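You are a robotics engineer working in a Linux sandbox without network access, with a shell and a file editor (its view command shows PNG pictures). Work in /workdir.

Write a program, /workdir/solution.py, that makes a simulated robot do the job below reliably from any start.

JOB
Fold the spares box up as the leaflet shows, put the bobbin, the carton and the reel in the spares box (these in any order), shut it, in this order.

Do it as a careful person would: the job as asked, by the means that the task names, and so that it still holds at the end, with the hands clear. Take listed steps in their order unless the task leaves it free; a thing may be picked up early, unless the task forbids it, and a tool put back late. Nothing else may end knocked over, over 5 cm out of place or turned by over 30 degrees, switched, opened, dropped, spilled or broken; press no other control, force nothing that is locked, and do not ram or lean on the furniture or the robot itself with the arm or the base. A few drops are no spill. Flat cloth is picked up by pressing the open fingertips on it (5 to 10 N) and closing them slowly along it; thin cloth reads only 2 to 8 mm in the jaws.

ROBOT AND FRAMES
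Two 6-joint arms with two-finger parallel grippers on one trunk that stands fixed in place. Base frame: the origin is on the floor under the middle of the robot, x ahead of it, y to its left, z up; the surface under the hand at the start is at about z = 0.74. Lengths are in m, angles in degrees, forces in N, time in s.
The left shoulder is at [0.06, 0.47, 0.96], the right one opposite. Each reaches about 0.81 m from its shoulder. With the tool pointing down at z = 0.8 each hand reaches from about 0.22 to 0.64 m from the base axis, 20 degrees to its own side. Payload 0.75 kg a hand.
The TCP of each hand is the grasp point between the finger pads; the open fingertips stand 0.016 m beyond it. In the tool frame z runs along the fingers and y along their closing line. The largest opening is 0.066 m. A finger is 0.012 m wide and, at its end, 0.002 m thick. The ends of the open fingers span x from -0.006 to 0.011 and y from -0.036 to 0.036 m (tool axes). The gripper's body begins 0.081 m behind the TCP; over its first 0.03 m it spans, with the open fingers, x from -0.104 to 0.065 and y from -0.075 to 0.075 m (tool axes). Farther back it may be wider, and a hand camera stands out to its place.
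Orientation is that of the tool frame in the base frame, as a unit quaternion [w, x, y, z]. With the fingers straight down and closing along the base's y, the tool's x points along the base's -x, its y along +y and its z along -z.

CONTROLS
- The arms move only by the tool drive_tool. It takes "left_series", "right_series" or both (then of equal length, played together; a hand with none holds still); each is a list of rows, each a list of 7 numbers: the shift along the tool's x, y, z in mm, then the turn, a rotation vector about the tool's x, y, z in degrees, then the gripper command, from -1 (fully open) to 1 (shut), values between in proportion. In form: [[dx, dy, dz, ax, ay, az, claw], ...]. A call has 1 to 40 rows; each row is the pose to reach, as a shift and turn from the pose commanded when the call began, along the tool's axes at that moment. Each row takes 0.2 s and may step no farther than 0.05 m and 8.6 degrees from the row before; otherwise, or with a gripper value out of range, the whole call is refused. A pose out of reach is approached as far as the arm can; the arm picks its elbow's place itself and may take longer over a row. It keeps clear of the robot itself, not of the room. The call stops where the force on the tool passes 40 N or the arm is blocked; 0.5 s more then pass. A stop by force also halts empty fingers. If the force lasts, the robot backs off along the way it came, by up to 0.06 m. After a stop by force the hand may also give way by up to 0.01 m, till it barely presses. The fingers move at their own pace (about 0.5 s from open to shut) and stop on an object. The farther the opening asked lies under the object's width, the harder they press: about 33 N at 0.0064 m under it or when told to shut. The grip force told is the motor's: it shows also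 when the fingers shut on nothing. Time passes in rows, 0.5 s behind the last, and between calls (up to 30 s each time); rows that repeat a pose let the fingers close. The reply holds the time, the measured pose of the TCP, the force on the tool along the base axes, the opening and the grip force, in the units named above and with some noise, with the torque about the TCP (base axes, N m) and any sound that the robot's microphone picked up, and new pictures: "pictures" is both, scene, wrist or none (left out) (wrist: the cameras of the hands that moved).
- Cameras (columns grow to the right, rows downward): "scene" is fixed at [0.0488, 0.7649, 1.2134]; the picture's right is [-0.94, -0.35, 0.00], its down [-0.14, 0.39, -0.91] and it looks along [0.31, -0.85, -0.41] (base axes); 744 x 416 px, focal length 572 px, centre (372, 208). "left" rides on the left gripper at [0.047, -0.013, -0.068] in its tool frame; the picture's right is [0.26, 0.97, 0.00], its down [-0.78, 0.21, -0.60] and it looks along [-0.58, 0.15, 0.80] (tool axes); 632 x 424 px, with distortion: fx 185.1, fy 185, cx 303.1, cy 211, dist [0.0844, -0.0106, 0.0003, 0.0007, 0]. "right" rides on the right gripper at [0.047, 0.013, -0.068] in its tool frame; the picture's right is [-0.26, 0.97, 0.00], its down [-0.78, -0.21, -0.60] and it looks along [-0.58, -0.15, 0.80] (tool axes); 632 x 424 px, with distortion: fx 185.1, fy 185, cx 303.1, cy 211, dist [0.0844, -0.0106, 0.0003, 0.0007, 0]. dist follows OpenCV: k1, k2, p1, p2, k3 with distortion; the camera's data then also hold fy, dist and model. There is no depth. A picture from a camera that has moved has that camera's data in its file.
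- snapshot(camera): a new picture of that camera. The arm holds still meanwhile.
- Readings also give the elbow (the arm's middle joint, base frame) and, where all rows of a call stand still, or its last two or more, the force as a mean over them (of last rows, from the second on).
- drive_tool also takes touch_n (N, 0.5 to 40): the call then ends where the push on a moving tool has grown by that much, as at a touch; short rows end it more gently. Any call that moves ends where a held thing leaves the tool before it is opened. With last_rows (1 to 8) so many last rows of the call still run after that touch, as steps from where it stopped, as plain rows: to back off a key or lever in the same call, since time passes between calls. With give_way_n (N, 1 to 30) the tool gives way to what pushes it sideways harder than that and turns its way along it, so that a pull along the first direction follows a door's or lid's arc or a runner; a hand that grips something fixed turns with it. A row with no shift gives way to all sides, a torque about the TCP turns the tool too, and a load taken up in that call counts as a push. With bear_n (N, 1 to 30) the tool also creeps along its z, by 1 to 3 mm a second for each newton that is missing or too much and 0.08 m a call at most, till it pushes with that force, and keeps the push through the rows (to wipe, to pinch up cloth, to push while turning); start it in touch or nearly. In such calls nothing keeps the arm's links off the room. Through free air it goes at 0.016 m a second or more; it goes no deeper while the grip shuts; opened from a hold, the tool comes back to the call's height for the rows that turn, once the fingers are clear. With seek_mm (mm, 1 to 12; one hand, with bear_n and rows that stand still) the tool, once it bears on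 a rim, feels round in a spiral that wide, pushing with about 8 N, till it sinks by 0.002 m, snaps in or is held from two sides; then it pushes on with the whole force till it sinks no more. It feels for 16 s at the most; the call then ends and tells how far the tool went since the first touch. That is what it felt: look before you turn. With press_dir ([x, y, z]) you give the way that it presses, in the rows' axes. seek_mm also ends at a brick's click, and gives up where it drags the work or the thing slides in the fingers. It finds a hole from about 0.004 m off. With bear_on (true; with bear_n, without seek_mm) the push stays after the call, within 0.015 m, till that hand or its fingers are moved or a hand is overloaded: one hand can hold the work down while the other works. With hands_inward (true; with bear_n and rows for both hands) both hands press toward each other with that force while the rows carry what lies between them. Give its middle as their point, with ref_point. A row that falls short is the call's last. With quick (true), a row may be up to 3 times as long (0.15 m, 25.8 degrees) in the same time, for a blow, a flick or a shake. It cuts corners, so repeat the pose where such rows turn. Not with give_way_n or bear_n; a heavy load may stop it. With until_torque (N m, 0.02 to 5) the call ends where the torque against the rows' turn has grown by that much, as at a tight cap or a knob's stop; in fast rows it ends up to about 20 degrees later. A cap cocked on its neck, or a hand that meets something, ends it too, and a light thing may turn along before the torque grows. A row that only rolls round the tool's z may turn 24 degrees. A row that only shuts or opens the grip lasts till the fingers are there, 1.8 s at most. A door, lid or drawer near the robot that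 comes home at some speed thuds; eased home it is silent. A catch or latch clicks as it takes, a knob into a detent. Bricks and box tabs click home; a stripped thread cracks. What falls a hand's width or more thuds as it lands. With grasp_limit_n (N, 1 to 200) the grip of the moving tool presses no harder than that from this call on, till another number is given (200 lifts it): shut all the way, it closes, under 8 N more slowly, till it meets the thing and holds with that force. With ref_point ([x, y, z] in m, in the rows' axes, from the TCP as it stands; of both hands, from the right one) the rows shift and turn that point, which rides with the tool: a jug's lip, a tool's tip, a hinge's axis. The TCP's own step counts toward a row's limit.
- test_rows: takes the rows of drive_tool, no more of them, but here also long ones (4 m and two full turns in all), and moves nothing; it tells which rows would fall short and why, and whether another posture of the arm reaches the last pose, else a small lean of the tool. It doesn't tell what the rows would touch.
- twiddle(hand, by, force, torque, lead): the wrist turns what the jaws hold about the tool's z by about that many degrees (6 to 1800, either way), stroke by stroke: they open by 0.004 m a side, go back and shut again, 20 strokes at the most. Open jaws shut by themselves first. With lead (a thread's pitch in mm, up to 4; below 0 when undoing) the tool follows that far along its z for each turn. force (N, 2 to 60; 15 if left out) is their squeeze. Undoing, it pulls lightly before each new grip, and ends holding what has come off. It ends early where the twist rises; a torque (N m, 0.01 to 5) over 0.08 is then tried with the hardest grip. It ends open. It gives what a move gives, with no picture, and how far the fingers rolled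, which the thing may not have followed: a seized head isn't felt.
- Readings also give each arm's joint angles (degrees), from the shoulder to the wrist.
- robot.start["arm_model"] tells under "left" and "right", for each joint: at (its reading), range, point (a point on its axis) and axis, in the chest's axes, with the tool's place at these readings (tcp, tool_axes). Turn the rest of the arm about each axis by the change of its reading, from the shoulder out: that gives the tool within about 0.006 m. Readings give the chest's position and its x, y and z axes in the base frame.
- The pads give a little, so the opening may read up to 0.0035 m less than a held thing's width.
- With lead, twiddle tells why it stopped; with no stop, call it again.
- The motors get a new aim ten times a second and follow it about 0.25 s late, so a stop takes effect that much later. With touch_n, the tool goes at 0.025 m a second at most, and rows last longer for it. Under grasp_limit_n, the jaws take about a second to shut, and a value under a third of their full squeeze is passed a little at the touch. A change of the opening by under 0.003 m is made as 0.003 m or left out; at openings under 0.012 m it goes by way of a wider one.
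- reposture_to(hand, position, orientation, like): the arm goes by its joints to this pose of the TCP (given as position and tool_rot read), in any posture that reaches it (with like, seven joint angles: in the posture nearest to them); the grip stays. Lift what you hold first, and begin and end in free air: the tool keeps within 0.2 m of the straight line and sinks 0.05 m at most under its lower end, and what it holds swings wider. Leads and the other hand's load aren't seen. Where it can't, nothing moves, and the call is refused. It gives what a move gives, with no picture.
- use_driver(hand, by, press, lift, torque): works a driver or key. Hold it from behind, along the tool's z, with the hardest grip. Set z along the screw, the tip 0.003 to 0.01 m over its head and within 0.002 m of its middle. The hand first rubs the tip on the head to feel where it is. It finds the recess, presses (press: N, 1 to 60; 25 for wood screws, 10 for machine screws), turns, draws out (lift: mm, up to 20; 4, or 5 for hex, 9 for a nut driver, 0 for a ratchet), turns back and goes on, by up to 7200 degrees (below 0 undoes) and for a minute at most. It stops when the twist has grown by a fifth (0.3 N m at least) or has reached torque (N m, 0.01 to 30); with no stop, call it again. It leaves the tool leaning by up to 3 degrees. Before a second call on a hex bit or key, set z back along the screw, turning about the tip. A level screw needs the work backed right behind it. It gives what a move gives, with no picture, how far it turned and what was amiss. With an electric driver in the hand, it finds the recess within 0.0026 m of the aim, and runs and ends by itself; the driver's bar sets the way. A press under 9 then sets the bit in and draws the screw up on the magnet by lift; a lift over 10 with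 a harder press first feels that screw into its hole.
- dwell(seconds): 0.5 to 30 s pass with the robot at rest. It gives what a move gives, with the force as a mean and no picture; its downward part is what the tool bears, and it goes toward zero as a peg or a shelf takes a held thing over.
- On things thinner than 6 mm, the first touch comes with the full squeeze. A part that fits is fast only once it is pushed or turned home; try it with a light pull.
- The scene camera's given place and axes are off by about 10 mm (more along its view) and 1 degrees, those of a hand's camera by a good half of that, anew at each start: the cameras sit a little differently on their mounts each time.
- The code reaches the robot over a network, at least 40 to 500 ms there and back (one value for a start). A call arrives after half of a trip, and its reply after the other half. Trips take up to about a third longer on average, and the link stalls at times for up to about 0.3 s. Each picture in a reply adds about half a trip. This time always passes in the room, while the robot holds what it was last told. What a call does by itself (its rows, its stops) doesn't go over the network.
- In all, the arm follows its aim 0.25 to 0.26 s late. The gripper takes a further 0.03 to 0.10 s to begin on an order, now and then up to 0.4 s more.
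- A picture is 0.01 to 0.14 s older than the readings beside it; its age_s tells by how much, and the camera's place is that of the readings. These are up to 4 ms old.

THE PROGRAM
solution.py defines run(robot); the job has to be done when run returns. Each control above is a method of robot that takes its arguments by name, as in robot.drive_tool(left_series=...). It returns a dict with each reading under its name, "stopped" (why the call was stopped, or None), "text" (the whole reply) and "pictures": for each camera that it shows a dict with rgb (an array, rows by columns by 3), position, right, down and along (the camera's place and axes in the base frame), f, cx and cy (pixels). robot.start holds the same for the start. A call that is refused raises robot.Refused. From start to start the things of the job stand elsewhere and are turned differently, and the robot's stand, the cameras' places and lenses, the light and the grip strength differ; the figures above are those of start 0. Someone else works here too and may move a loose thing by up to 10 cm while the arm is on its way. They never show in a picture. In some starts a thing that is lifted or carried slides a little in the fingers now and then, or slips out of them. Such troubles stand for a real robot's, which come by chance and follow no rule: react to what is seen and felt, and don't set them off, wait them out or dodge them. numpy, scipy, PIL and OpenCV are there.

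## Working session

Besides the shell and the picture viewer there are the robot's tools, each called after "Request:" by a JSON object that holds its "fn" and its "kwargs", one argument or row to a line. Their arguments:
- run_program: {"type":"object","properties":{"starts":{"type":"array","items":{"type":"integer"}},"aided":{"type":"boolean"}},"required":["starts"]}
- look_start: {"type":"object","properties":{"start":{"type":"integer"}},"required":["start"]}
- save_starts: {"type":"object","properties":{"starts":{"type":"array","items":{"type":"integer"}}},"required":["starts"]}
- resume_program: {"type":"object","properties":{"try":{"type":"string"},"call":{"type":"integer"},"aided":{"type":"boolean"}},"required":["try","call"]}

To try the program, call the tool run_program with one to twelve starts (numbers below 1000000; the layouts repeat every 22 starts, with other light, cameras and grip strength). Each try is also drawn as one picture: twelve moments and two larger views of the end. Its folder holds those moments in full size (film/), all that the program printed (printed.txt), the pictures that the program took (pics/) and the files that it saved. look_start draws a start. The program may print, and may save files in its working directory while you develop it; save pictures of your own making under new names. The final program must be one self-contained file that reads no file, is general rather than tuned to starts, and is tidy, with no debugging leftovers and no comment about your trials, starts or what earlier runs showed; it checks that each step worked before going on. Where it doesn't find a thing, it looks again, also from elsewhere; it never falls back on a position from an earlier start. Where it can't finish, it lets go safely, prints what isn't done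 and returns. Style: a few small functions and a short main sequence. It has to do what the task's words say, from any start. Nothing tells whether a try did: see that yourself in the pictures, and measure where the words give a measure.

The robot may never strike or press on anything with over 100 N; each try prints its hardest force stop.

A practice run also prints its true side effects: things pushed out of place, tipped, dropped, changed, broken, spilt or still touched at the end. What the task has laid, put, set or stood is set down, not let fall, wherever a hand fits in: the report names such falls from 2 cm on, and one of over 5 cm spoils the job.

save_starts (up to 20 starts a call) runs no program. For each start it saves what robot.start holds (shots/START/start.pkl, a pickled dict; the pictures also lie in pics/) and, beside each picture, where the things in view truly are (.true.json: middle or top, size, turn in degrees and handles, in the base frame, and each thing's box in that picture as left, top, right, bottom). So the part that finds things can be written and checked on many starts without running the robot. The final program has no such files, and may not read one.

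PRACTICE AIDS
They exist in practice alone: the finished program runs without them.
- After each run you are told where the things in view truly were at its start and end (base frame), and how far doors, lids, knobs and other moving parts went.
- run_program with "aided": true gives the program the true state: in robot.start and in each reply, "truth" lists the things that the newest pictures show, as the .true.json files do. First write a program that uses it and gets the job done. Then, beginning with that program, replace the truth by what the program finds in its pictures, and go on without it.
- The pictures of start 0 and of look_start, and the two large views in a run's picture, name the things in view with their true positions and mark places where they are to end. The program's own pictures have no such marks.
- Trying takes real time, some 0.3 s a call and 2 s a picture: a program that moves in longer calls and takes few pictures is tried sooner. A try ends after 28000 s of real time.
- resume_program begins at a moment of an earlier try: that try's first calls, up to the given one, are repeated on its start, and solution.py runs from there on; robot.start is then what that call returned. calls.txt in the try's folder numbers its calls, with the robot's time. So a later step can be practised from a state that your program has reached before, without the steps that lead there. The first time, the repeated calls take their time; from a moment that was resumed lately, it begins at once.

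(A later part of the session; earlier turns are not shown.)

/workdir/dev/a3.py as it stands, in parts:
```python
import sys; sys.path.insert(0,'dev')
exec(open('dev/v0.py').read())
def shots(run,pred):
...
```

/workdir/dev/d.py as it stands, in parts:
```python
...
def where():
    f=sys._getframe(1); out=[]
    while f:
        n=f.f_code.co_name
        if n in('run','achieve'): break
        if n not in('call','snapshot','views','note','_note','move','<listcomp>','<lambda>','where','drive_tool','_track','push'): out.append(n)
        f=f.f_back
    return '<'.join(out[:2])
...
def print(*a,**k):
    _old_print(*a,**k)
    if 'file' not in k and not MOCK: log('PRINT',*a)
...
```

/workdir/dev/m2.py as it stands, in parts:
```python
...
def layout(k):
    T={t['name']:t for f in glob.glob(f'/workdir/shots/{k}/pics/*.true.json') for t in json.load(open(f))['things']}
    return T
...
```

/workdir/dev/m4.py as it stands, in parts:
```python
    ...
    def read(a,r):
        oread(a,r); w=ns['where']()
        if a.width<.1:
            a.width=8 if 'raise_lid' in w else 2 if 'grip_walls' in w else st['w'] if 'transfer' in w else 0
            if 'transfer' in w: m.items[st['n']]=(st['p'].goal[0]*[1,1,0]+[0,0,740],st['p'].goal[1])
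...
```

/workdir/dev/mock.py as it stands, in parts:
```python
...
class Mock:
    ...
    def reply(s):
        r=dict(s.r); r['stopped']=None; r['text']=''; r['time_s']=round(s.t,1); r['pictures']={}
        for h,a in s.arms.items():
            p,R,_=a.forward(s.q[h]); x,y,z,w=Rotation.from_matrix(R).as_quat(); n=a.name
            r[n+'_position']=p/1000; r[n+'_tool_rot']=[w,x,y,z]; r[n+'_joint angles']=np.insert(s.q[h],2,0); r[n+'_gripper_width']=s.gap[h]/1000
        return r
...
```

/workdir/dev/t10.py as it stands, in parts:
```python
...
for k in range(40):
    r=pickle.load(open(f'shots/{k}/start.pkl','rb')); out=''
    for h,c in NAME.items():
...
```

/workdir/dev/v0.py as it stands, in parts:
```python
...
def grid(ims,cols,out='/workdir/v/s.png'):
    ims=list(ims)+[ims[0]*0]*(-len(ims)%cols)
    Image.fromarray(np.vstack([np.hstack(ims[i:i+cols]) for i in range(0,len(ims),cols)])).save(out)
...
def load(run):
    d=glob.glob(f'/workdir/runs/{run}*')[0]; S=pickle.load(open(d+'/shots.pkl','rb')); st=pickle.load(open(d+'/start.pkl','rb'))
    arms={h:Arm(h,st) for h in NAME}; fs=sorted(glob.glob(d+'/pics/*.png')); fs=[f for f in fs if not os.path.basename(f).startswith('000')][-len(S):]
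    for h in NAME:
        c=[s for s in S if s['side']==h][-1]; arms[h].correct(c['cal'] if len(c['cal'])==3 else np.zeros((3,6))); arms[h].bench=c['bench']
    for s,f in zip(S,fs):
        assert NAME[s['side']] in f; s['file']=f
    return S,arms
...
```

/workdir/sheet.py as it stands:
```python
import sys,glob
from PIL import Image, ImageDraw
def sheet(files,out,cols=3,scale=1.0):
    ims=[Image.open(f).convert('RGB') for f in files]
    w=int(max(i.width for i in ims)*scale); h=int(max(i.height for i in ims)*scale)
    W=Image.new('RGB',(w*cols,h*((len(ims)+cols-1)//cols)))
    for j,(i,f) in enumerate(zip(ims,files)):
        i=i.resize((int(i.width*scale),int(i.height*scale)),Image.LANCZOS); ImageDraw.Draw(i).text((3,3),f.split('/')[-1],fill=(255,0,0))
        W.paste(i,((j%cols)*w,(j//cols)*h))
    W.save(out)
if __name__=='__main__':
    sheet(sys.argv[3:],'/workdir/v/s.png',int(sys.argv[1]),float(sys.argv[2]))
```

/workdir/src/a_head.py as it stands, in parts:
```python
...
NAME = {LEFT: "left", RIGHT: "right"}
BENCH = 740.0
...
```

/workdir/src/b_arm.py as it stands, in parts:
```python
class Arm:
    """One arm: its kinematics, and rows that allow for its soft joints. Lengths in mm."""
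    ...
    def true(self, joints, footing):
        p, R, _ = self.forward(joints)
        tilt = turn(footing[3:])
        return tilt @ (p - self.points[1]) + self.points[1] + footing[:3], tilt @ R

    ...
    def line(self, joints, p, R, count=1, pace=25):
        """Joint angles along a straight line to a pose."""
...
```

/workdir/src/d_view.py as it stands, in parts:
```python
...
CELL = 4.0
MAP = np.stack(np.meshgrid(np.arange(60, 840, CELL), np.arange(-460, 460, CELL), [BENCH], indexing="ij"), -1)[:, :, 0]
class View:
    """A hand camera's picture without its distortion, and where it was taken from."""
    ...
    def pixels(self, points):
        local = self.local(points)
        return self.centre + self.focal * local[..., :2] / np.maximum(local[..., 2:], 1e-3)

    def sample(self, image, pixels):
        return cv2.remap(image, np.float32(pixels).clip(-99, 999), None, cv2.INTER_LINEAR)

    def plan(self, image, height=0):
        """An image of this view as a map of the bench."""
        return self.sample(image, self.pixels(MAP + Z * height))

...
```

Request:
{"fn": "run_program", "kwargs": {
  "starts": [1,3,9,11,16,21],
  "aided": true
}}

```text
start 1: the program ran to its end; ended at 634 s after 381 calls; force stops 0; side effects: none; picture: runs/044_start1/film.png
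truly, at the start (base frame, m): spares box middle [0.328, -0.018, 0.741], turned -109.0 degrees; bobbin middle [0.329, 0.17, 0.749], turned 24.0 degrees; spares box inside top [0.33, -0.019, 0.743], turned -109.0 degrees; carton middle [0.521, 0.118, 0.748], turned -159.0 degrees; reel middle [0.379, -0.206, 0.749], turned -42.0 degrees; spares box left side middle [0.36, 0.075, 0.741], turned to -0.0 degrees (shut 90.0, open 0.0); spares box left front ear middle [0.273, 0.105, 0.741], turned to -0.0 degrees (shut 90.0, open 0.0); spares box left back ear middle [0.444, 0.046, 0.741], turned to 0.0 degrees (shut 90.0, open 0.0); spares box right side middle [0.296, -0.112, 0.741], turned to -0.0 degrees (shut 90.0, open 0.0); spares box right back ear middle [0.38, -0.141, 0.741], turned to 0.0 degrees (shut 90.0, open 0.0); spares box back wall middle [0.413, -0.047, 0.741], turned to -0.0 degrees (shut 90.0, open 0.0); spares box right front ear middle [0.209, -0.082, 0.741], turned to -0.0 degrees (shut 90.0, open 0.0); spares box right lid wing middle [0.466, -0.159, 0.741], turned to 0.0 degrees (shut 90.0, open 0.0); spares box front wall middle [0.244, 0.01, 0.741], turned to -0.0 degrees (shut 90.0, open 0.0); spares box wall top middle [0.219, 0.019, 0.741], turned to -0.0 degrees (shut 90.0, open 0.0); spares box lid middle [0.492, -0.075, 0.741], turned to -0.0 degrees (shut 90.0, open 0.0)
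truly, at the end (base frame, m): spares box middle [0.363, 0.026, 0.741], turned -89.0 degrees; bobbin middle [0.281, 0.243, 0.749], turned 45.0 degrees; spares box inside top [0.365, 0.026, 0.743], turned -89.0 degrees; carton middle [0.41, 0.239, 0.748], turned -180.0 degrees; reel middle [0.379, -0.206, 0.749], turned -42.0 degrees; spares box left side middle [0.361, 0.112, 0.762], turned to 65.4 degrees (shut 90.0, open 0.0); spares box right side middle [0.365, -0.054, 0.764], turned to 82.4 degrees (shut 90.0, open 0.0); spares box left back ear middle [0.425, 0.09, 0.772], turned to 89.0 degrees (shut 90.0, open 0.0); spares box right back ear middle [0.427, -0.027, 0.767], turned to 90.3 degrees (shut 90.0, open 0.0); spares box left front ear middle [0.298, 0.084, 0.774], turned to 90.4 degrees (shut 90.0, open 0.0); spares box right front ear middle [0.304, -0.027, 0.768], turned to 95.2 degrees (shut 90.0, open 0.0); spares box back wall middle [0.452, 0.028, 0.742], turned to 0.0 degrees (shut 90.0, open 0.0); spares box inner wall middle [0.276, 0.024, 0.756], turned to 84.4 degrees (shut 90.0, open 0.0); spares box front wall middle [0.274, 0.024, 0.747], turned to 14.3 degrees (shut 90.0, open 0.0); spares box right lid wing middle [0.54, -0.039, 0.758], turned to 99.7 degrees (shut 90.0, open 0.0); spares box left lid wing middle [0.537, 0.099, 0.758], turned to 99.6 degrees (shut 90.0, open 0.0)
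truly, parts that move: spares box left side turns from 90 (shut) to 0 (open) degrees: -0 at the start, -0 to 135.2 on the way, 65.4 at the end; spares box left front ear turns from 90 (shut) to 0 (open) degrees: -0 at the start, -1.7 to 153.3 on the way, 90.4 at the end; spares box left back ear turns from 90 (shut) to 0 (open) degrees: 0 at the start, -1.7 to 151.2 on the way, 89 at the end; spares box right side turns from 90 (shut) to 0 (open) degrees: -0 at the start, -0 to 135.6 on the way, 82.4 at the end; spares box right back ear turns from 90 (shut) to 0 (open) degrees: 0 at the start, -2.5 to 152.8 on the way, 90.3 at the end; spares box back wall turns from 90 (shut) to 0 (open) degrees: -0 at the start, -1.8 to 2.8 on the way, 0 at the end; spares box right front ear turns from 90 (shut) to 0 (open) degrees: -0 at the start, -2.5 to 153.4 on the way, 95.2 at the end; spares box right lid wing turns from 90 (shut) to 0 (open) degrees: 0 at the start, 0 to 172 on the way, 99.7 at the end
Went wrong: fold_front: the front wall stands at 53 degrees
Went wrong: fold_front: the front wall stands at 20 degrees
Went wrong: fold_front: the front wall stands at 10 degrees
Went wrong: fold_front: the front wall stands at 14 degrees
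Not done: folding the box, putting the items in, shutting the box (fold_front: the front wall stands at 14 degrees)

start 3: the program ran to its end; ended at 662 s after 384 calls; force stops 1, the hardest at 40 N; side effects: none; picture: runs/044_start3/film.png
truly, at the start (base frame, m): spares box middle [0.345, 0.043, 0.741], turned -108.0 degrees; bobbin middle [0.458, 0.176, 0.749], turned -7.0 degrees; spares box inside top [0.346, 0.043, 0.743], turned -108.0 degrees; carton middle [0.584, 0.186, 0.748], turned 76.0 degrees; reel middle [0.403, -0.158, 0.749], turned -66.0 degrees; spares box right side middle [0.315, -0.051, 0.741], turned to -0.0 degrees (shut 90.0, open 0.0); spares box right back ear middle [0.399, -0.078, 0.741], turned to 0.0 degrees (shut 90.0, open 0.0); spares box left side middle [0.375, 0.138, 0.741], turned to -0.0 degrees (shut 90.0, open 0.0); spares box left front ear middle [0.287, 0.165, 0.741], turned to -0.0 degrees (shut 90.0, open 0.0); spares box right front ear middle [0.227, -0.023, 0.741], turned to -0.0 degrees (shut 90.0, open 0.0); spares box left back ear middle [0.459, 0.111, 0.741], turned to 0.0 degrees (shut 90.0, open 0.0); spares box back wall middle [0.43, 0.016, 0.741], turned to -0.0 degrees (shut 90.0, open 0.0); spares box right lid wing middle [0.485, -0.095, 0.741], turned to 0.0 degrees (shut 90.0, open 0.0); spares box front wall middle [0.26, 0.07, 0.741], turned to -0.0 degrees (shut 90.0, open 0.0); spares box wall top middle [0.235, 0.078, 0.741], turned to -0.0 degrees (shut 90.0, open 0.0); spares box lid middle [0.51, -0.009, 0.741], turned to -0.0 degrees (shut 90.0, open 0.0)
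truly, at the end (base frame, m): spares box middle [0.364, 0.023, 0.741], turned -90.0 degrees; bobbin middle [0.455, 0.239, 0.749], turned 0.0 degrees; spares box inside top [0.365, 0.023, 0.743], turned -90.0 degrees; carton middle [0.365, 0.269, 0.748], turned 90.0 degrees; reel middle [0.403, -0.158, 0.749], turned -66.0 degrees; spares box right side middle [0.364, -0.057, 0.764], turned to 81.0 degrees (shut 90.0, open 0.0); spares box left side middle [0.364, 0.103, 0.764], turned to 82.2 degrees (shut 90.0, open 0.0); spares box right back ear middle [0.426, -0.032, 0.768], turned to 91.3 degrees (shut 90.0, open 0.0); spares box left back ear middle [0.427, 0.078, 0.767], turned to 90.9 degrees (shut 90.0, open 0.0); spares box right front ear middle [0.298, -0.028, 0.768], turned to 84.8 degrees (shut 90.0, open 0.0); spares box left front ear middle [0.297, 0.075, 0.768], turned to 83.1 degrees (shut 90.0, open 0.0); spares box inner wall middle [0.272, 0.023, 0.797], turned to 36.0 degrees (shut 90.0, open 0.0); spares box front wall middle [0.28, 0.023, 0.756], turned to 40.2 degrees (shut 90.0, open 0.0); spares box wall top middle [0.262, 0.023, 0.774], turned to 41.3 degrees (shut 90.0, open 0.0); spares box back wall middle [0.453, 0.023, 0.742], turned to 0.1 degrees (shut 90.0, open 0.0); spares box right lid wing middle [0.54, -0.046, 0.758], turned to 99.9 degrees (shut 90.0, open 0.0)
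truly, parts that move: spares box right side turns from 90 (shut) to 0 (open) degrees: -0 at the start, -0.1 to 135.8 on the way, 81 at the end; spares box right back ear turns from 90 (shut) to 0 (open) degrees: 0 at the start, -2.8 to 154.3 on the way, 91.3 at the end; spares box left side turns from 90 (shut) to 0 (open) degrees: -0 at the start, -0 to 137.8 on the way, 82.2 at the end; spares box left front ear turns from 90 (shut) to 0 (open) degrees: -0 at the start, -6.9 to 152.8 on the way, 83.1 at the end; spares box right front ear turns from 90 (shut) to 0 (open) degrees: -0 at the start, -2.8 to 156 on the way, 84.8 at the end; spares box left back ear turns from 90 (shut) to 0 (open) degrees: 0 at the start, -6.8 to 153.7 on the way, 90.9 at the end; spares box back wall turns from 90 (shut) to 0 (open) degrees: -0 at the start, -1.3 to 2.7 on the way, 0.1 at the end; spares box right lid wing turns from 90 (shut) to 0 (open) degrees: 0 at the start, 0 to 172 on the way, 99.9 at the end
Went wrong: fold_wing -1: the right wing stands at 8 degrees
Went wrong: fold_wing -1: the right wing stands at 8 degrees
Went wrong: fold_front: the front wall stands at 101 degrees
Went wrong: fold_front: stopped in row 3 (left hand): the force on the tool passed its limit at 40 N (the readings are from after the stop); the commanded pose is now the measured one
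Went wrong: fold_front: a pose is out of reach
Went wrong: fold_front: a pose is out of reach
Not done: folding the box, putting the items in, shutting the box (fold_front: a pose is out of reach)

start 9: the program ran to its end; ended at 129 s after 106 calls; force stops 0; side effects: spares wedges on the floor; spares wedges was dropped, not set down; carton was let fall 70 cm into its place; picture: runs/044_start9/film.png
truly, at the start (base frame, m): spares box middle [0.32, -0.061, 0.741], turned -105.0 degrees; bobbin middle [0.414, 0.096, 0.749], turned -72.0 degrees; spares box inside top [0.322, -0.062, 0.743], turned -105.0 degrees; carton middle [0.553, 0.052, 0.748], turned -173.0 degrees; reel middle [0.284, -0.242, 0.749], turned 171.0 degrees; spares box left side middle [0.346, 0.034, 0.741], turned to -0.0 degrees (shut 90.0, open 0.0); spares box right back ear middle [0.38, -0.18, 0.741], turned to 0.0 degrees (shut 90.0, open 0.0); spares box left front ear middle [0.257, 0.058, 0.741], turned to -0.0 degrees (shut 90.0, open 0.0); spares box left back ear middle [0.432, 0.011, 0.741], turned to 0.0 degrees (shut 90.0, open 0.0); spares box right side middle [0.294, -0.157, 0.741], turned to -0.0 degrees (shut 90.0, open 0.0); spares box right lid wing middle [0.467, -0.193, 0.741], turned to 0.0 degrees (shut 90.0, open 0.0); spares box back wall middle [0.406, -0.085, 0.741], turned to -0.0 degrees (shut 90.0, open 0.0); spares box front wall middle [0.234, -0.038, 0.741], turned to -0.0 degrees (shut 90.0, open 0.0); spares box wall top middle [0.209, -0.031, 0.741], turned to -0.0 degrees (shut 90.0, open 0.0); spares box lid middle [0.487, -0.107, 0.741], turned to -0.0 degrees (shut 90.0, open 0.0); spares box right front ear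 middle [0.206, -0.133, 0.741], turned to -0.0 degrees (shut 90.0, open 0.0)
truly, at the end (base frame, m): spares box middle [0.32, -0.061, 0.741], turned -105.0 degrees; bobbin middle [0.414, 0.096, 0.749], turned -72.0 degrees; spares box inside top [0.322, -0.062, 0.743], turned -105.0 degrees; reel middle [0.284, -0.242, 0.749], turned 171.0 degrees; spares box right side middle [0.294, -0.157, 0.741], turned to -0.0 degrees (shut 90.0, open 0.0); spares box left side middle [0.346, 0.034, 0.741], turned to -0.0 degrees (shut 90.0, open 0.0); spares box right back ear middle [0.38, -0.18, 0.741], turned to 0.0 degrees (shut 90.0, open 0.0); spares box left back ear middle [0.432, 0.011, 0.741], turned to 0.0 degrees (shut 90.0, open 0.0); spares box left front ear middle [0.257, 0.058, 0.741], turned to -0.0 degrees (shut 90.0, open 0.0); spares box right front ear middle [0.206, -0.133, 0.741], turned to -0.0 degrees (shut 90.0, open 0.0); spares box back wall middle [0.406, -0.085, 0.741], turned to -0.0 degrees (shut 90.0, open 0.0); spares box right lid wing middle [0.467, -0.193, 0.741], turned to 0.0 degrees (shut 90.0, open 0.0); spares box front wall middle [0.234, -0.038, 0.741], turned to -0.0 degrees (shut 90.0, open 0.0); spares box left lid wing middle [0.513, -0.022, 0.741], turned to 0.0 degrees (shut 90.0, open 0.0); spares box wall top middle [0.209, -0.031, 0.741], turned to -0.0 degrees (shut 90.0, open 0.0); spares box inner wall middle [0.184, -0.025, 0.741], turned to 0.0 degrees (shut 90.0, open 0.0)
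truly, parts that move: spares box left side turns from 90 (shut) to 0 (open) degrees: -0 at the start, -0 to -0 on the way, -0 at the end; spares box right back ear turns from 90 (shut) to 0 (open) degrees: 0 at the start, 0 to 0 on the way, 0 at the end; spares box left front ear turns from 90 (shut) to 0 (open) degrees: -0 at the start, -0 to -0 on the way, -0 at the end; spares box left back ear turns from 90 (shut) to 0 (open) degrees: 0 at the start, 0 to 0 on the way, 0 at the end; spares box right side turns from 90 (shut) to 0 (open) degrees: -0 at the start, -0 to -0 on the way, -0 at the end; spares box right lid wing turns from 90 (shut) to 0 (open) degrees: 0 at the start, 0 to 0 on the way, 0 at the end; spares box back wall turns from 90 (shut) to 0 (open) degrees: -0 at the start, -0 to -0 on the way, -0 at the end; spares box front wall turns from 90 (shut) to 0 (open) degrees: -0 at the start, -0 to -0 on the way, -0 at the end
Went wrong: set_aside carton: the carton is not to be seen
Went wrong: set_aside carton: the carton is not to be seen
Went wrong: set_aside carton: the carton is not to be seen
Went wrong: set_aside carton: the carton is not to be seen
Not done: folding the box, putting the items in, shutting the box (set_aside carton: the carton is not to be seen)

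start 11: the program ran to its end; ended at 118 s after 106 calls; force stops 0; side effects: spares wedges on the floor; spares wedges was dropped, not set down; carton was let fall 69 cm into its place; picture: runs/044_start11/film.png
truly, at the start (base frame, m): spares box middle [0.362, -0.086, 0.741], turned -106.0 degrees; bobbin middle [0.611, 0.12, 0.749], turned -8.0 degrees; spares box inside top [0.364, -0.086, 0.743], turned -106.0 degrees; carton middle [0.432, 0.134, 0.748], turned -72.0 degrees; reel middle [0.436, -0.312, 0.749], turned 69.0 degrees; spares box left front ear middle [0.301, 0.034, 0.741], turned to -0.0 degrees (shut 90.0, open 0.0); spares box left side middle [0.39, 0.009, 0.741], turned to -0.0 degrees (shut 90.0, open 0.0); spares box right side middle [0.335, -0.181, 0.741], turned to -0.0 degrees (shut 90.0, open 0.0); spares box right front ear middle [0.247, -0.156, 0.741], turned to -0.0 degrees (shut 90.0, open 0.0); spares box front wall middle [0.277, -0.061, 0.741], turned to -0.0 degrees (shut 90.0, open 0.0); spares box wall top middle [0.252, -0.054, 0.741], turned to -0.0 degrees (shut 90.0, open 0.0); spares box inner wall middle [0.227, -0.047, 0.741], turned to 0.0 degrees (shut 90.0, open 0.0); spares box left back ear middle [0.475, -0.015, 0.741], turned to 0.0 degrees (shut 90.0, open 0.0); spares box right back ear middle [0.421, -0.205, 0.741], turned to 0.0 degrees (shut 90.0, open 0.0); spares box back wall middle [0.448, -0.11, 0.741], turned to -0.0 degrees (shut 90.0, open 0.0); spares box right lid wing middle [0.507, -0.219, 0.741], turned to 0.0 degrees (shut 90.0, open 0.0)
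truly, at the end (base frame, m): spares box middle [0.362, -0.086, 0.741], turned -106.0 degrees; bobbin middle [0.611, 0.12, 0.749], turned -8.0 degrees; spares box inside top [0.364, -0.086, 0.743], turned -106.0 degrees; reel middle [0.436, -0.312, 0.749], turned 69.0 degrees; spares box left side middle [0.39, 0.009, 0.741], turned to -0.0 degrees (shut 90.0, open 0.0); spares box right side middle [0.335, -0.181, 0.741], turned to -0.0 degrees (shut 90.0, open 0.0); spares box left back ear middle [0.475, -0.015, 0.741], turned to 0.0 degrees (shut 90.0, open 0.0); spares box right back ear middle [0.421, -0.205, 0.741], turned to 0.0 degrees (shut 90.0, open 0.0); spares box left front ear middle [0.301, 0.034, 0.741], turned to -0.0 degrees (shut 90.0, open 0.0); spares box right front ear middle [0.247, -0.156, 0.741], turned to -0.0 degrees (shut 90.0, open 0.0); spares box back wall middle [0.448, -0.11, 0.741], turned to -0.0 degrees (shut 90.0, open 0.0); spares box front wall middle [0.277, -0.061, 0.741], turned to -0.0 degrees (shut 90.0, open 0.0); spares box left lid wing middle [0.556, -0.049, 0.741], turned to 0.0 degrees (shut 90.0, open 0.0); spares box right lid wing middle [0.507, -0.219, 0.741], turned to 0.0 degrees (shut 90.0, open 0.0); spares box wall top middle [0.252, -0.054, 0.741], turned to -0.0 degrees (shut 90.0, open 0.0); spares box inner wall middle [0.227, -0.047, 0.741], turned to 0.0 degrees (shut 90.0, open 0.0)
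truly, parts that move: spares box left front ear turns from 90 (shut) to 0 (open) degrees: -0 at the start, -0 to -0 on the way, -0 at the end; spares box left side turns from 90 (shut) to 0 (open) degrees: -0 at the start, -0 to -0 on the way, -0 at the end; spares box right side turns from 90 (shut) to 0 (open) degrees: -0 at the start, -0 to -0 on the way, -0 at the end; spares box right front ear turns from 90 (shut) to 0 (open) degrees: -0 at the start, -0 to -0 on the way, -0 at the end; spares box front wall turns from 90 (shut) to 0 (open) degrees: -0 at the start, -0 to -0 on the way, -0 at the end; spares box wall top turns from 90 (shut) to 0 (open) degrees: -0 at the start, -0 to -0 on the way, -0 at the end; spares box inner wall turns from 90 (shut) to 0 (open) degrees: 0 at the start, 0 to 0 on the way, 0 at the end; spares box left back ear turns from 90 (shut) to 0 (open) degrees: 0 at the start, 0 to 0 on the way, 0 at the end
Went wrong: set_aside carton: the carton is not to be seen
Went wrong: set_aside carton: the carton is not to be seen
Went wrong: set_aside carton: the carton is not to be seen
Went wrong: set_aside carton: the carton is not to be seen
Not done: folding the box, putting the items in, shutting the box (set_aside carton: the carton is not to be seen)

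start 16: the program ran to its end; ended at 125 s after 108 calls; force stops 0; side effects: spares wedges on the floor; spares wedges was dropped, not set down; carton was let fall 69 cm into its place; picture: runs/044_start16/film.png
truly, at the start (base frame, m): spares box middle [0.339, -0.063, 0.741], turned -86.0 degrees; bobbin middle [0.278, 0.089, 0.749], turned 62.0 degrees; spares box inside top [0.34, -0.063, 0.743], turned -86.0 degrees; carton middle [0.462, 0.125, 0.748], turned 110.0 degrees; reel middle [0.524, -0.244, 0.749], turned 94.0 degrees; spares box left side middle [0.332, 0.036, 0.741], turned to -0.0 degrees (shut 90.0, open 0.0); spares box right side middle [0.345, -0.162, 0.741], turned to -0.0 degrees (shut 90.0, open 0.0); spares box right front ear middle [0.253, -0.168, 0.741], turned to -0.0 degrees (shut 90.0, open 0.0); spares box left back ear middle [0.421, 0.042, 0.741], turned to 0.0 degrees (shut 90.0, open 0.0); spares box left front ear middle [0.241, 0.03, 0.741], turned to -0.0 degrees (shut 90.0, open 0.0); spares box front wall middle [0.25, -0.069, 0.741], turned to -0.0 degrees (shut 90.0, open 0.0); spares box right back ear middle [0.434, -0.156, 0.741], turned to 0.0 degrees (shut 90.0, open 0.0); spares box wall top middle [0.224, -0.07, 0.741], turned to -0.0 degrees (shut 90.0, open 0.0); spares box back wall middle [0.428, -0.057, 0.741], turned to -0.0 degrees (shut 90.0, open 0.0); spares box inner wall middle [0.198, -0.072, 0.741], turned to 0.0 degrees (shut 90.0, open 0.0); spares box left lid wing middle [0.508, 0.037, 0.741], turned to 0.0 degrees (shut 90.0, open 0.0)
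truly, at the end (base frame, m): spares box middle [0.339, -0.063, 0.741], turned -86.0 degrees; bobbin middle [0.278, 0.089, 0.749], turned 62.0 degrees; spares box inside top [0.34, -0.063, 0.743], turned -86.0 degrees; reel middle [0.524, -0.244, 0.749], turned 94.0 degrees; spares box right side middle [0.345, -0.162, 0.741], turned to -0.0 degrees (shut 90.0, open 0.0); spares box left side middle [0.332, 0.036, 0.741], turned to -0.0 degrees (shut 90.0, open 0.0); spares box right back ear middle [0.434, -0.156, 0.741], turned to 0.0 degrees (shut 90.0, open 0.0); spares box left back ear middle [0.421, 0.042, 0.741], turned to 0.0 degrees (shut 90.0, open 0.0); spares box right front ear middle [0.253, -0.168, 0.741], turned to -0.0 degrees (shut 90.0, open 0.0); spares box left front ear middle [0.241, 0.03, 0.741], turned to -0.0 degrees (shut 90.0, open 0.0); spares box back wall middle [0.428, -0.057, 0.741], turned to -0.0 degrees (shut 90.0, open 0.0); spares box front wall middle [0.25, -0.069, 0.741], turned to -0.0 degrees (shut 90.0, open 0.0); spares box right lid wing middle [0.52, -0.14, 0.741], turned to 0.0 degrees (shut 90.0, open 0.0); spares box left lid wing middle [0.508, 0.037, 0.741], turned to 0.0 degrees (shut 90.0, open 0.0); spares box wall top middle [0.224, -0.07, 0.741], turned to -0.0 degrees (shut 90.0, open 0.0); spares box inner wall middle [0.198, -0.072, 0.741], turned to 0.0 degrees (shut 90.0, open 0.0)
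truly, parts that move: spares box left side turns from 90 (shut) to 0 (open) degrees: -0 at the start, -0 to -0 on the way, -0 at the end; spares box right side turns from 90 (shut) to 0 (open) degrees: -0 at the start, -0 to -0 on the way, -0 at the end; spares box right front ear turns from 90 (shut) to 0 (open) degrees: -0 at the start, -0 to -0 on the way, -0 at the end; spares box left back ear turns from 90 (shut) to 0 (open) degrees: 0 at the start, 0 to 0 on the way, 0 at the end; spares box left front ear turns from 90 (shut) to 0 (open) degrees: -0 at the start, -0 to -0 on the way, -0 at the end; spares box front wall turns from 90 (shut) to 0 (open) degrees: -0 at the start, -0 to -0 on the way, -0 at the end; spares box right back ear turns from 90 (shut) to 0 (open) degrees: 0 at the start, 0 to 0 on the way, 0 at the end; spares box wall top turns from 90 (shut) to 0 (open) degrees: -0 at the start, -0 to -0 on the way, -0 at the end
Went wrong: set_aside carton: the carton is still in the way
Went wrong: set_aside carton: the carton is not to be seen
Went wrong: set_aside carton: the carton is not to be seen
Went wrong: set_aside carton: the carton is not to be seen
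Not done: folding the box, putting the items in, shutting the box (set_aside carton: the carton is not to be seen)

start 21: the program ran to its end; ended at 789 s after 466 calls; force stops 1, the hardest at 50 N; side effects: none; picture: runs/044_start21/film.png
truly, at the start (base frame, m): spares box middle [0.381, 0.055, 0.741], turned -102.0 degrees; bobbin middle [0.604, 0.227, 0.749], turned 31.0 degrees; spares box inside top [0.383, 0.055, 0.743], turned -102.0 degrees; carton middle [0.48, 0.208, 0.748], turned 164.0 degrees; reel middle [0.336, -0.149, 0.749], turned 156.0 degrees; spares box right front ear middle [0.27, -0.022, 0.741], turned to -0.0 degrees (shut 90.0, open 0.0); spares box right side middle [0.36, -0.042, 0.741], turned to -0.0 degrees (shut 90.0, open 0.0); spares box front wall middle [0.294, 0.074, 0.741], turned to -0.0 degrees (shut 90.0, open 0.0); spares box wall top middle [0.269, 0.079, 0.741], turned to -0.0 degrees (shut 90.0, open 0.0); spares box inner wall middle [0.244, 0.085, 0.741], turned to -0.0 degrees (shut 90.0, open 0.0); spares box left side middle [0.402, 0.152, 0.741], turned to -0.0 degrees (shut 90.0, open 0.0); spares box left back ear middle [0.489, 0.133, 0.741], turned to 0.0 degrees (shut 90.0, open 0.0); spares box right back ear middle [0.447, -0.06, 0.741], turned to 0.0 degrees (shut 90.0, open 0.0); spares box left front ear middle [0.312, 0.171, 0.741], turned to -0.0 degrees (shut 90.0, open 0.0); spares box back wall middle [0.468, 0.036, 0.741], turned to -0.0 degrees (shut 90.0, open 0.0); spares box left lid wing middle [0.572, 0.104, 0.741], turned to 0.0 degrees (shut 90.0, open 0.0)
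truly, at the end (base frame, m): spares box inside top [0.357, 0.028, 0.743], turned -84.0 degrees; spares box right side middle [0.364, -0.049, 0.764], turned to 89.8 degrees (shut 90.0, open 0.0); spares box right lid wing middle [0.368, -0.041, 0.767], turned to 99.3 degrees (shut 90.0, open 0.0); spares box left side middle [0.347, 0.104, 0.764], turned to 89.8 degrees (shut 90.0, open 0.0); spares box left lid wing middle [0.353, 0.097, 0.767], turned to 99.7 degrees (shut 90.0, open 0.0); spares box lid middle [0.362, 0.028, 0.783], turned to 95.6 degrees (shut 90.0, open 0.0); spares box wall top middle [0.292, 0.021, 0.786], turned to 94.3 degrees (shut 90.0, open 0.0); spares box back wall middle [0.423, 0.035, 0.764], turned to 87.5 degrees (shut 90.0, open 0.0); spares box lid flap middle [0.301, 0.021, 0.762], turned to 84.0 degrees (shut 90.0, open 0.0); spares box inner wall middle [0.296, 0.021, 0.764], turned to 84.7 degrees (shut 90.0, open 0.0); spares box front wall middle [0.289, 0.02, 0.764], turned to 89.4 degrees (shut 90.0, open 0.0); box leaflet middle [0.832, -0.032, 0.873], turned -91.0 degrees
truly, parts that move: spares box right front ear turns from 90 (shut) to 0 (open) degrees: -0 at the start, -8.6 to 155.9 on the way, 89.6 at the end; spares box right side turns from 90 (shut) to 0 (open) degrees: -0 at the start, -0 to 138.6 on the way, 89.8 at the end; spares box front wall turns from 90 (shut) to 0 (open) degrees: -0 at the start, -0.1 to 90.8 on the way, 89.4 at the end; spares box wall top turns from 90 (shut) to 0 (open) degrees: -0 at the start, -0 to 98.1 on the way, 94.3 at the end; spares box inner wall turns from 90 (shut) to 0 (open) degrees: -0 at the start, -0 to 103 on the way, 84.7 at the end; spares box left side turns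 from 90 (shut) to 0 (open) degrees: -0 at the start, -0.1 to 134.8 on the way, 89.8 at the end; spares box left back ear turns from 90 (shut) to 0 (open) degrees: 0 at the start, -1.1 to 152.8 on the way, 89.4 at the end; spares box right back ear turns from 90 (shut) to 0 (open) degrees: 0 at the start, -8.6 to 154 on the way, 89.4 at the end
Went wrong: fold_wing 1: the left wing stands at 5 degrees
Went wrong: fold_wing 1: the left wing stands at 5 degrees
Went wrong: fold_wing 1: the left wing stands at 1 degrees
Went wrong: shut: stopped in row 6 (right hand): the force on the tool passed its limit at 50 N (the readings are from after the stop); the commanded pose is now the measured one
The box is folded, filled and shut.
```

```bash
cd /workdir; sed -n '/== set_aside/,$p' runs/044_start9/log.txt | cut -c1-200 | head -24; ls runs/044_start9/film; python3 sheet.py 2 0.85 shots/9/pics/000_scene.png shots/16/pics/000_scene.png shots/9/pics/000_left.png shots/16/pics/000_left.png
```

```text
== set_aside carton (resume at 18) spot 323 -62 -15
19 t33 fly<approach l:e[1 -2 2]F[-6 5 1]w66.0 r:e[0 2 3]F[6 5 0]w66.0  
20 t35 approach<transfer l:e[1 -1 1]F[-8 4 2]w66.0  
  item carton n1 err[-2 0 -0]
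22 t36 settle<transfer l:e[2 -2 2]F[-8 5 2]w66.0  
23 t39 transfer<set_aside l:e[0 -1 0]F[-10 5 2]w29.8 carton=(562,48,749,166,0) 
24 t40 transfer<set_aside l:e[-2 0 -10]F[0 -1 -4]w29.8 carton=(560,51,770,166,1) 
25 t44 transfer<set_aside l:e[-2 1 0]F[6 -3 -4]w29.1 carton=(373,246,779,-159,2) 
26 t45 transfer<set_aside l:e[-4 1 1]F[0 0 1]w29.1 carton=(371,247,758,-159,2) 
27 t46 transfer<set_aside l:e[-5 0 0]F[-1 0 3]w29.1 carton=(370,247,746,-159,3) 
28 t47 transfer<set_aside l:e[-6 1 -3]F[1 0 -2]w41.2 carton=(404,261,10,21,176) 
    heard: thud
29 t49 transfer<set_aside l:e[-2 -1 0]F[1 -1 -6]w41.2 carton=(405,261,8,21,180) 
30 t52 fly<park l:e[1 -1 3]F[-8 3 0]w64.2 r:e[1 2 1]F[-3 -4 2]w66.0  
  item carton not found in 2 views
  item bobbin n2 err[4 -1 -87]
  see [276] d[0 0 0] err[-0.5  0.4  0. ] 
33 t54 fly<locate l:e[2 0 -2]F[0 -1 -4]w64.2 r:e[1 1 1]F[-1 0 -5]w66.0  
34 t56 fly<locate l:e[3 0 0]F[8 -4 0]w64.2 r:e[1 1 4]F[-1 0 -4]w66.0  
  item carton not found in 2 views
37 t58 fly<locate l:e[-1 1 -1]F[1 0 2]w64.2 r:e[1 -1 0]F[1 1 3]w66.0  
  item carton not found in 2 views
  item bobbin not found in 2 views
  item reel not found in 2 views
00_0s.png
01_13s.png
02_33s.png
03_39s.png
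04_52s.png
05_65s.png
06_77s.png
07_90s.png
08_103s.png
09_109s.png
10_122s.png
11_129s.png
```

View /workdir/v/s.png

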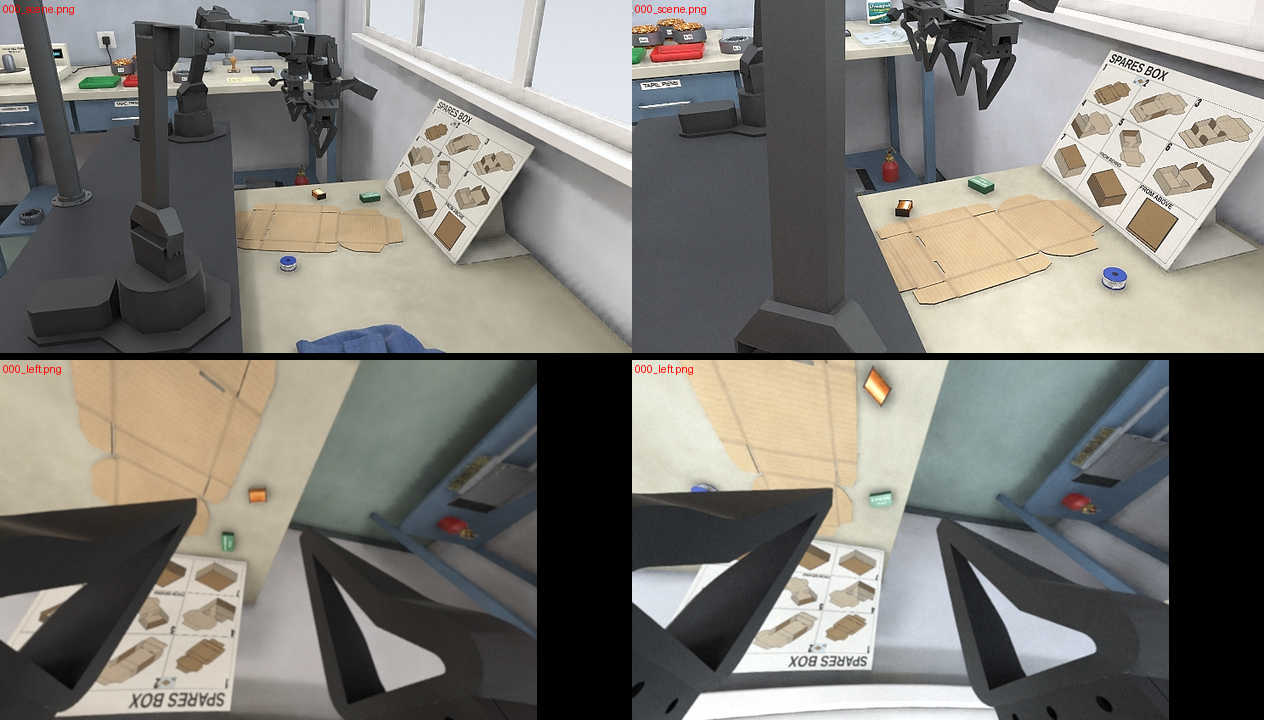

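```bash
cd /workdir; cat > dev/a6.py <<'P'
import sys; sys.path.insert(0,'dev')
exec(open('dev/v0.py').read())
ims=[]
for k in range(22):
    st=pickle.load(open(f'shots/{k}/start.pkl','rb')); T={t['name']:t for f in glob.glob(f'/workdir/shots/{k}/pics/*.true.json') for t in json.load(open(f))['things']}
    vs=[View(st['pictures'][NAME[h]],Arm(h,st)) for h in NAME]
    M=np.stack(np.meshgrid(np.arange(760,120,-4.),np.arange(520,-520,-4.),[BENCH],indexing='ij'),-1)[:,:,0]
    P=[v.sample(np.exp(v.log)-8,v.pixels(M)) for v in vs]
    im=np.where((P[0].mean(2)>P[1].mean(2))[...,None],P[0],P[1]).clip(0,255).astype(np.uint8).copy()
    for y in range(-400,401,100): cv2.line(im,(int((520-y)/4),150),(int((520-y)/4),160),(255,0,0),1)
    cv2.putText(im,str(k),(2,12),0,.45,(255,255,0)); ims.append(im)
grid(ims,5)
P
python3 dev/a6.py
```

```text
(no output)
```

View /workdir/v/s.png

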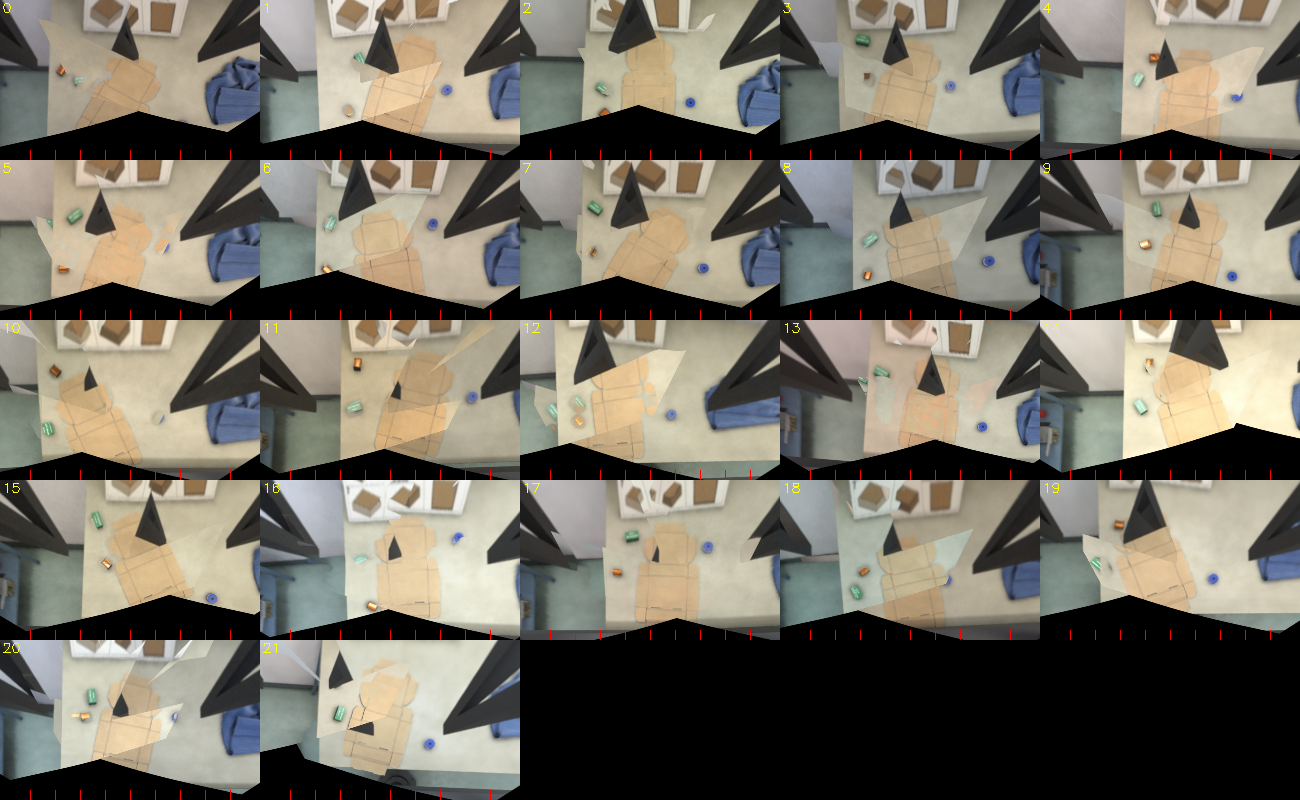

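```bash
cd /workdir; cat > dev/a7.py <<'P'
import sys; sys.path.insert(0,'dev')
exec(open('dev/v0.py').read())
ims=[]
for run in sys.argv[1:]:
    S,arms=load(run); vs=[view(s,arms) for s in S[:12]]
    C=np.array([np.where(v.plan(np.float32(v.inside&(v.colour.mean(2)>-1.2)))[...,None]>.99,v.plan(v.colour),np.nan) for v in vs])
    import warnings; warnings.simplefilter('ignore')
    med=np.nanmedian(C,0); im=np.nan_to_num(np.exp(med)*190).clip(0,255).astype(np.uint8)
    m=bench_map(vs); im2=im.copy(); im2[m<=0]//=3; im2[m>36,1]=255
    E=bench_edge(m)
    im=np.hstack([im[::-1,::-1],im2[::-1,::-1]]).copy(); cv2.putText(im,run+f' {E:.0f}',(2,12),0,.45,(255,255,0)); ims.append(im)
    j=int((E+460)/4); print(run,E,'bench',np.nanmedian(med[60:120,j-8:j-3],(0,1)),'floor',np.nanmedian(med[50:90,j+4:j+12],(0,1)),'wall',np.nanmedian(med[110:130,j+4:j+12],(0,1)))
grid(ims,3)
P
cat >> src/d_z_things.py <<'P'


def bench_map(views):
    """For each cell of the map, how far it lies within the bare bench (or the card on it)."""
    votes = 0
    for view in views:
        light = view.colour.mean(2)
        bench = (light > -0.4) & (view.tint > -0.11) & (view.colour[..., 2] - view.colour[..., 1] < 0.09)
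        votes = votes + view.plan(np.float32(view.inside & (light > -1.2)) * (2 * np.float32(bench) - 1))
    bench = cv2.morphologyEx(cv2.medianBlur(np.uint8(votes > 0), 5), cv2.MORPH_CLOSE, np.ones((21, 21)), borderValue=0)
    return cv2.distanceTransform(bench, cv2.DIST_L2, 5) * CELL


def bench_edge(depth):
    """The y up to which the bench reaches on the left."""
    band = depth[(MAP[:, 0, 0] > 330) & (MAP[:, 0, 0] < 520)]
    return MAP[0, :, 1][(band > 0).mean(0) > 0.6].max()
P
python3 dev/a7.py 044_start1 044_start3 044_start9 044_start11 044_start16 044_start21 041_start0 041_start5 041_start12 040_start7 040_start20 038_start14
```

```text
044_start1 288.0 bench [0.   0.01 0.01] floor [-0.8  -0.77 -0.61] wall [-0.45 -0.44 -0.34]
044_start3 292.0 bench [-0. -0. -0.] floor [-0.68 -0.64 -0.48] wall [-0.22 -0.2  -0.08]
044_start9 188.0 bench [-0.01 -0.01 -0.02] floor [-0.7  -0.66 -0.52] wall [-0.22 -0.2  -0.1 ]
044_start11 184.0 bench [-0.01 -0.01 -0.01] floor [-0.79 -0.72 -0.57] wall [-0.35 -0.33 -0.23]
044_start16 188.0 bench [-0.07 -0.06 -0.06] floor [-0.76 -0.72 -0.58] wall [-0.29 -0.27 -0.14]
044_start21 284.0 bench [-0.09 -0.09 -0.1 ] floor [-0.8  -0.75 -0.56] wall [-0.52 -0.51 -0.42]
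041_start0 336.0 bench [-0.03 -0.03 -0.02] floor [-0.8  -0.77 -0.63] wall [-0.25 -0.22 -0.08]
041_start5 340.0 bench [-0.02 -0.02 -0.02] floor [-0.72 -0.7  -0.59] wall [-0.22 -0.21 -0.11]
041_start12 380.0 bench [-0.14 -0.13 -0.14] floor [-1.06 -0.99 -0.83] wall [-0.73 -0.71 -0.6 ]
040_start7 288.0 bench [-0.01 -0.01 -0.01] floor [-0.61 -0.58 -0.45] wall [-0.26 -0.24 -0.13]
040_start20 288.0 bench [-0.02 -0.02 -0.02] floor [-0.75 -0.71 -0.58] wall [-0.56 -0.53 -0.4 ]
038_start14 184.0 bench [-0.03 -0.03 -0.02] floor [-0.71 -0.66 -0.5 ] wall [-0.25 -0.26 -0.18]
```

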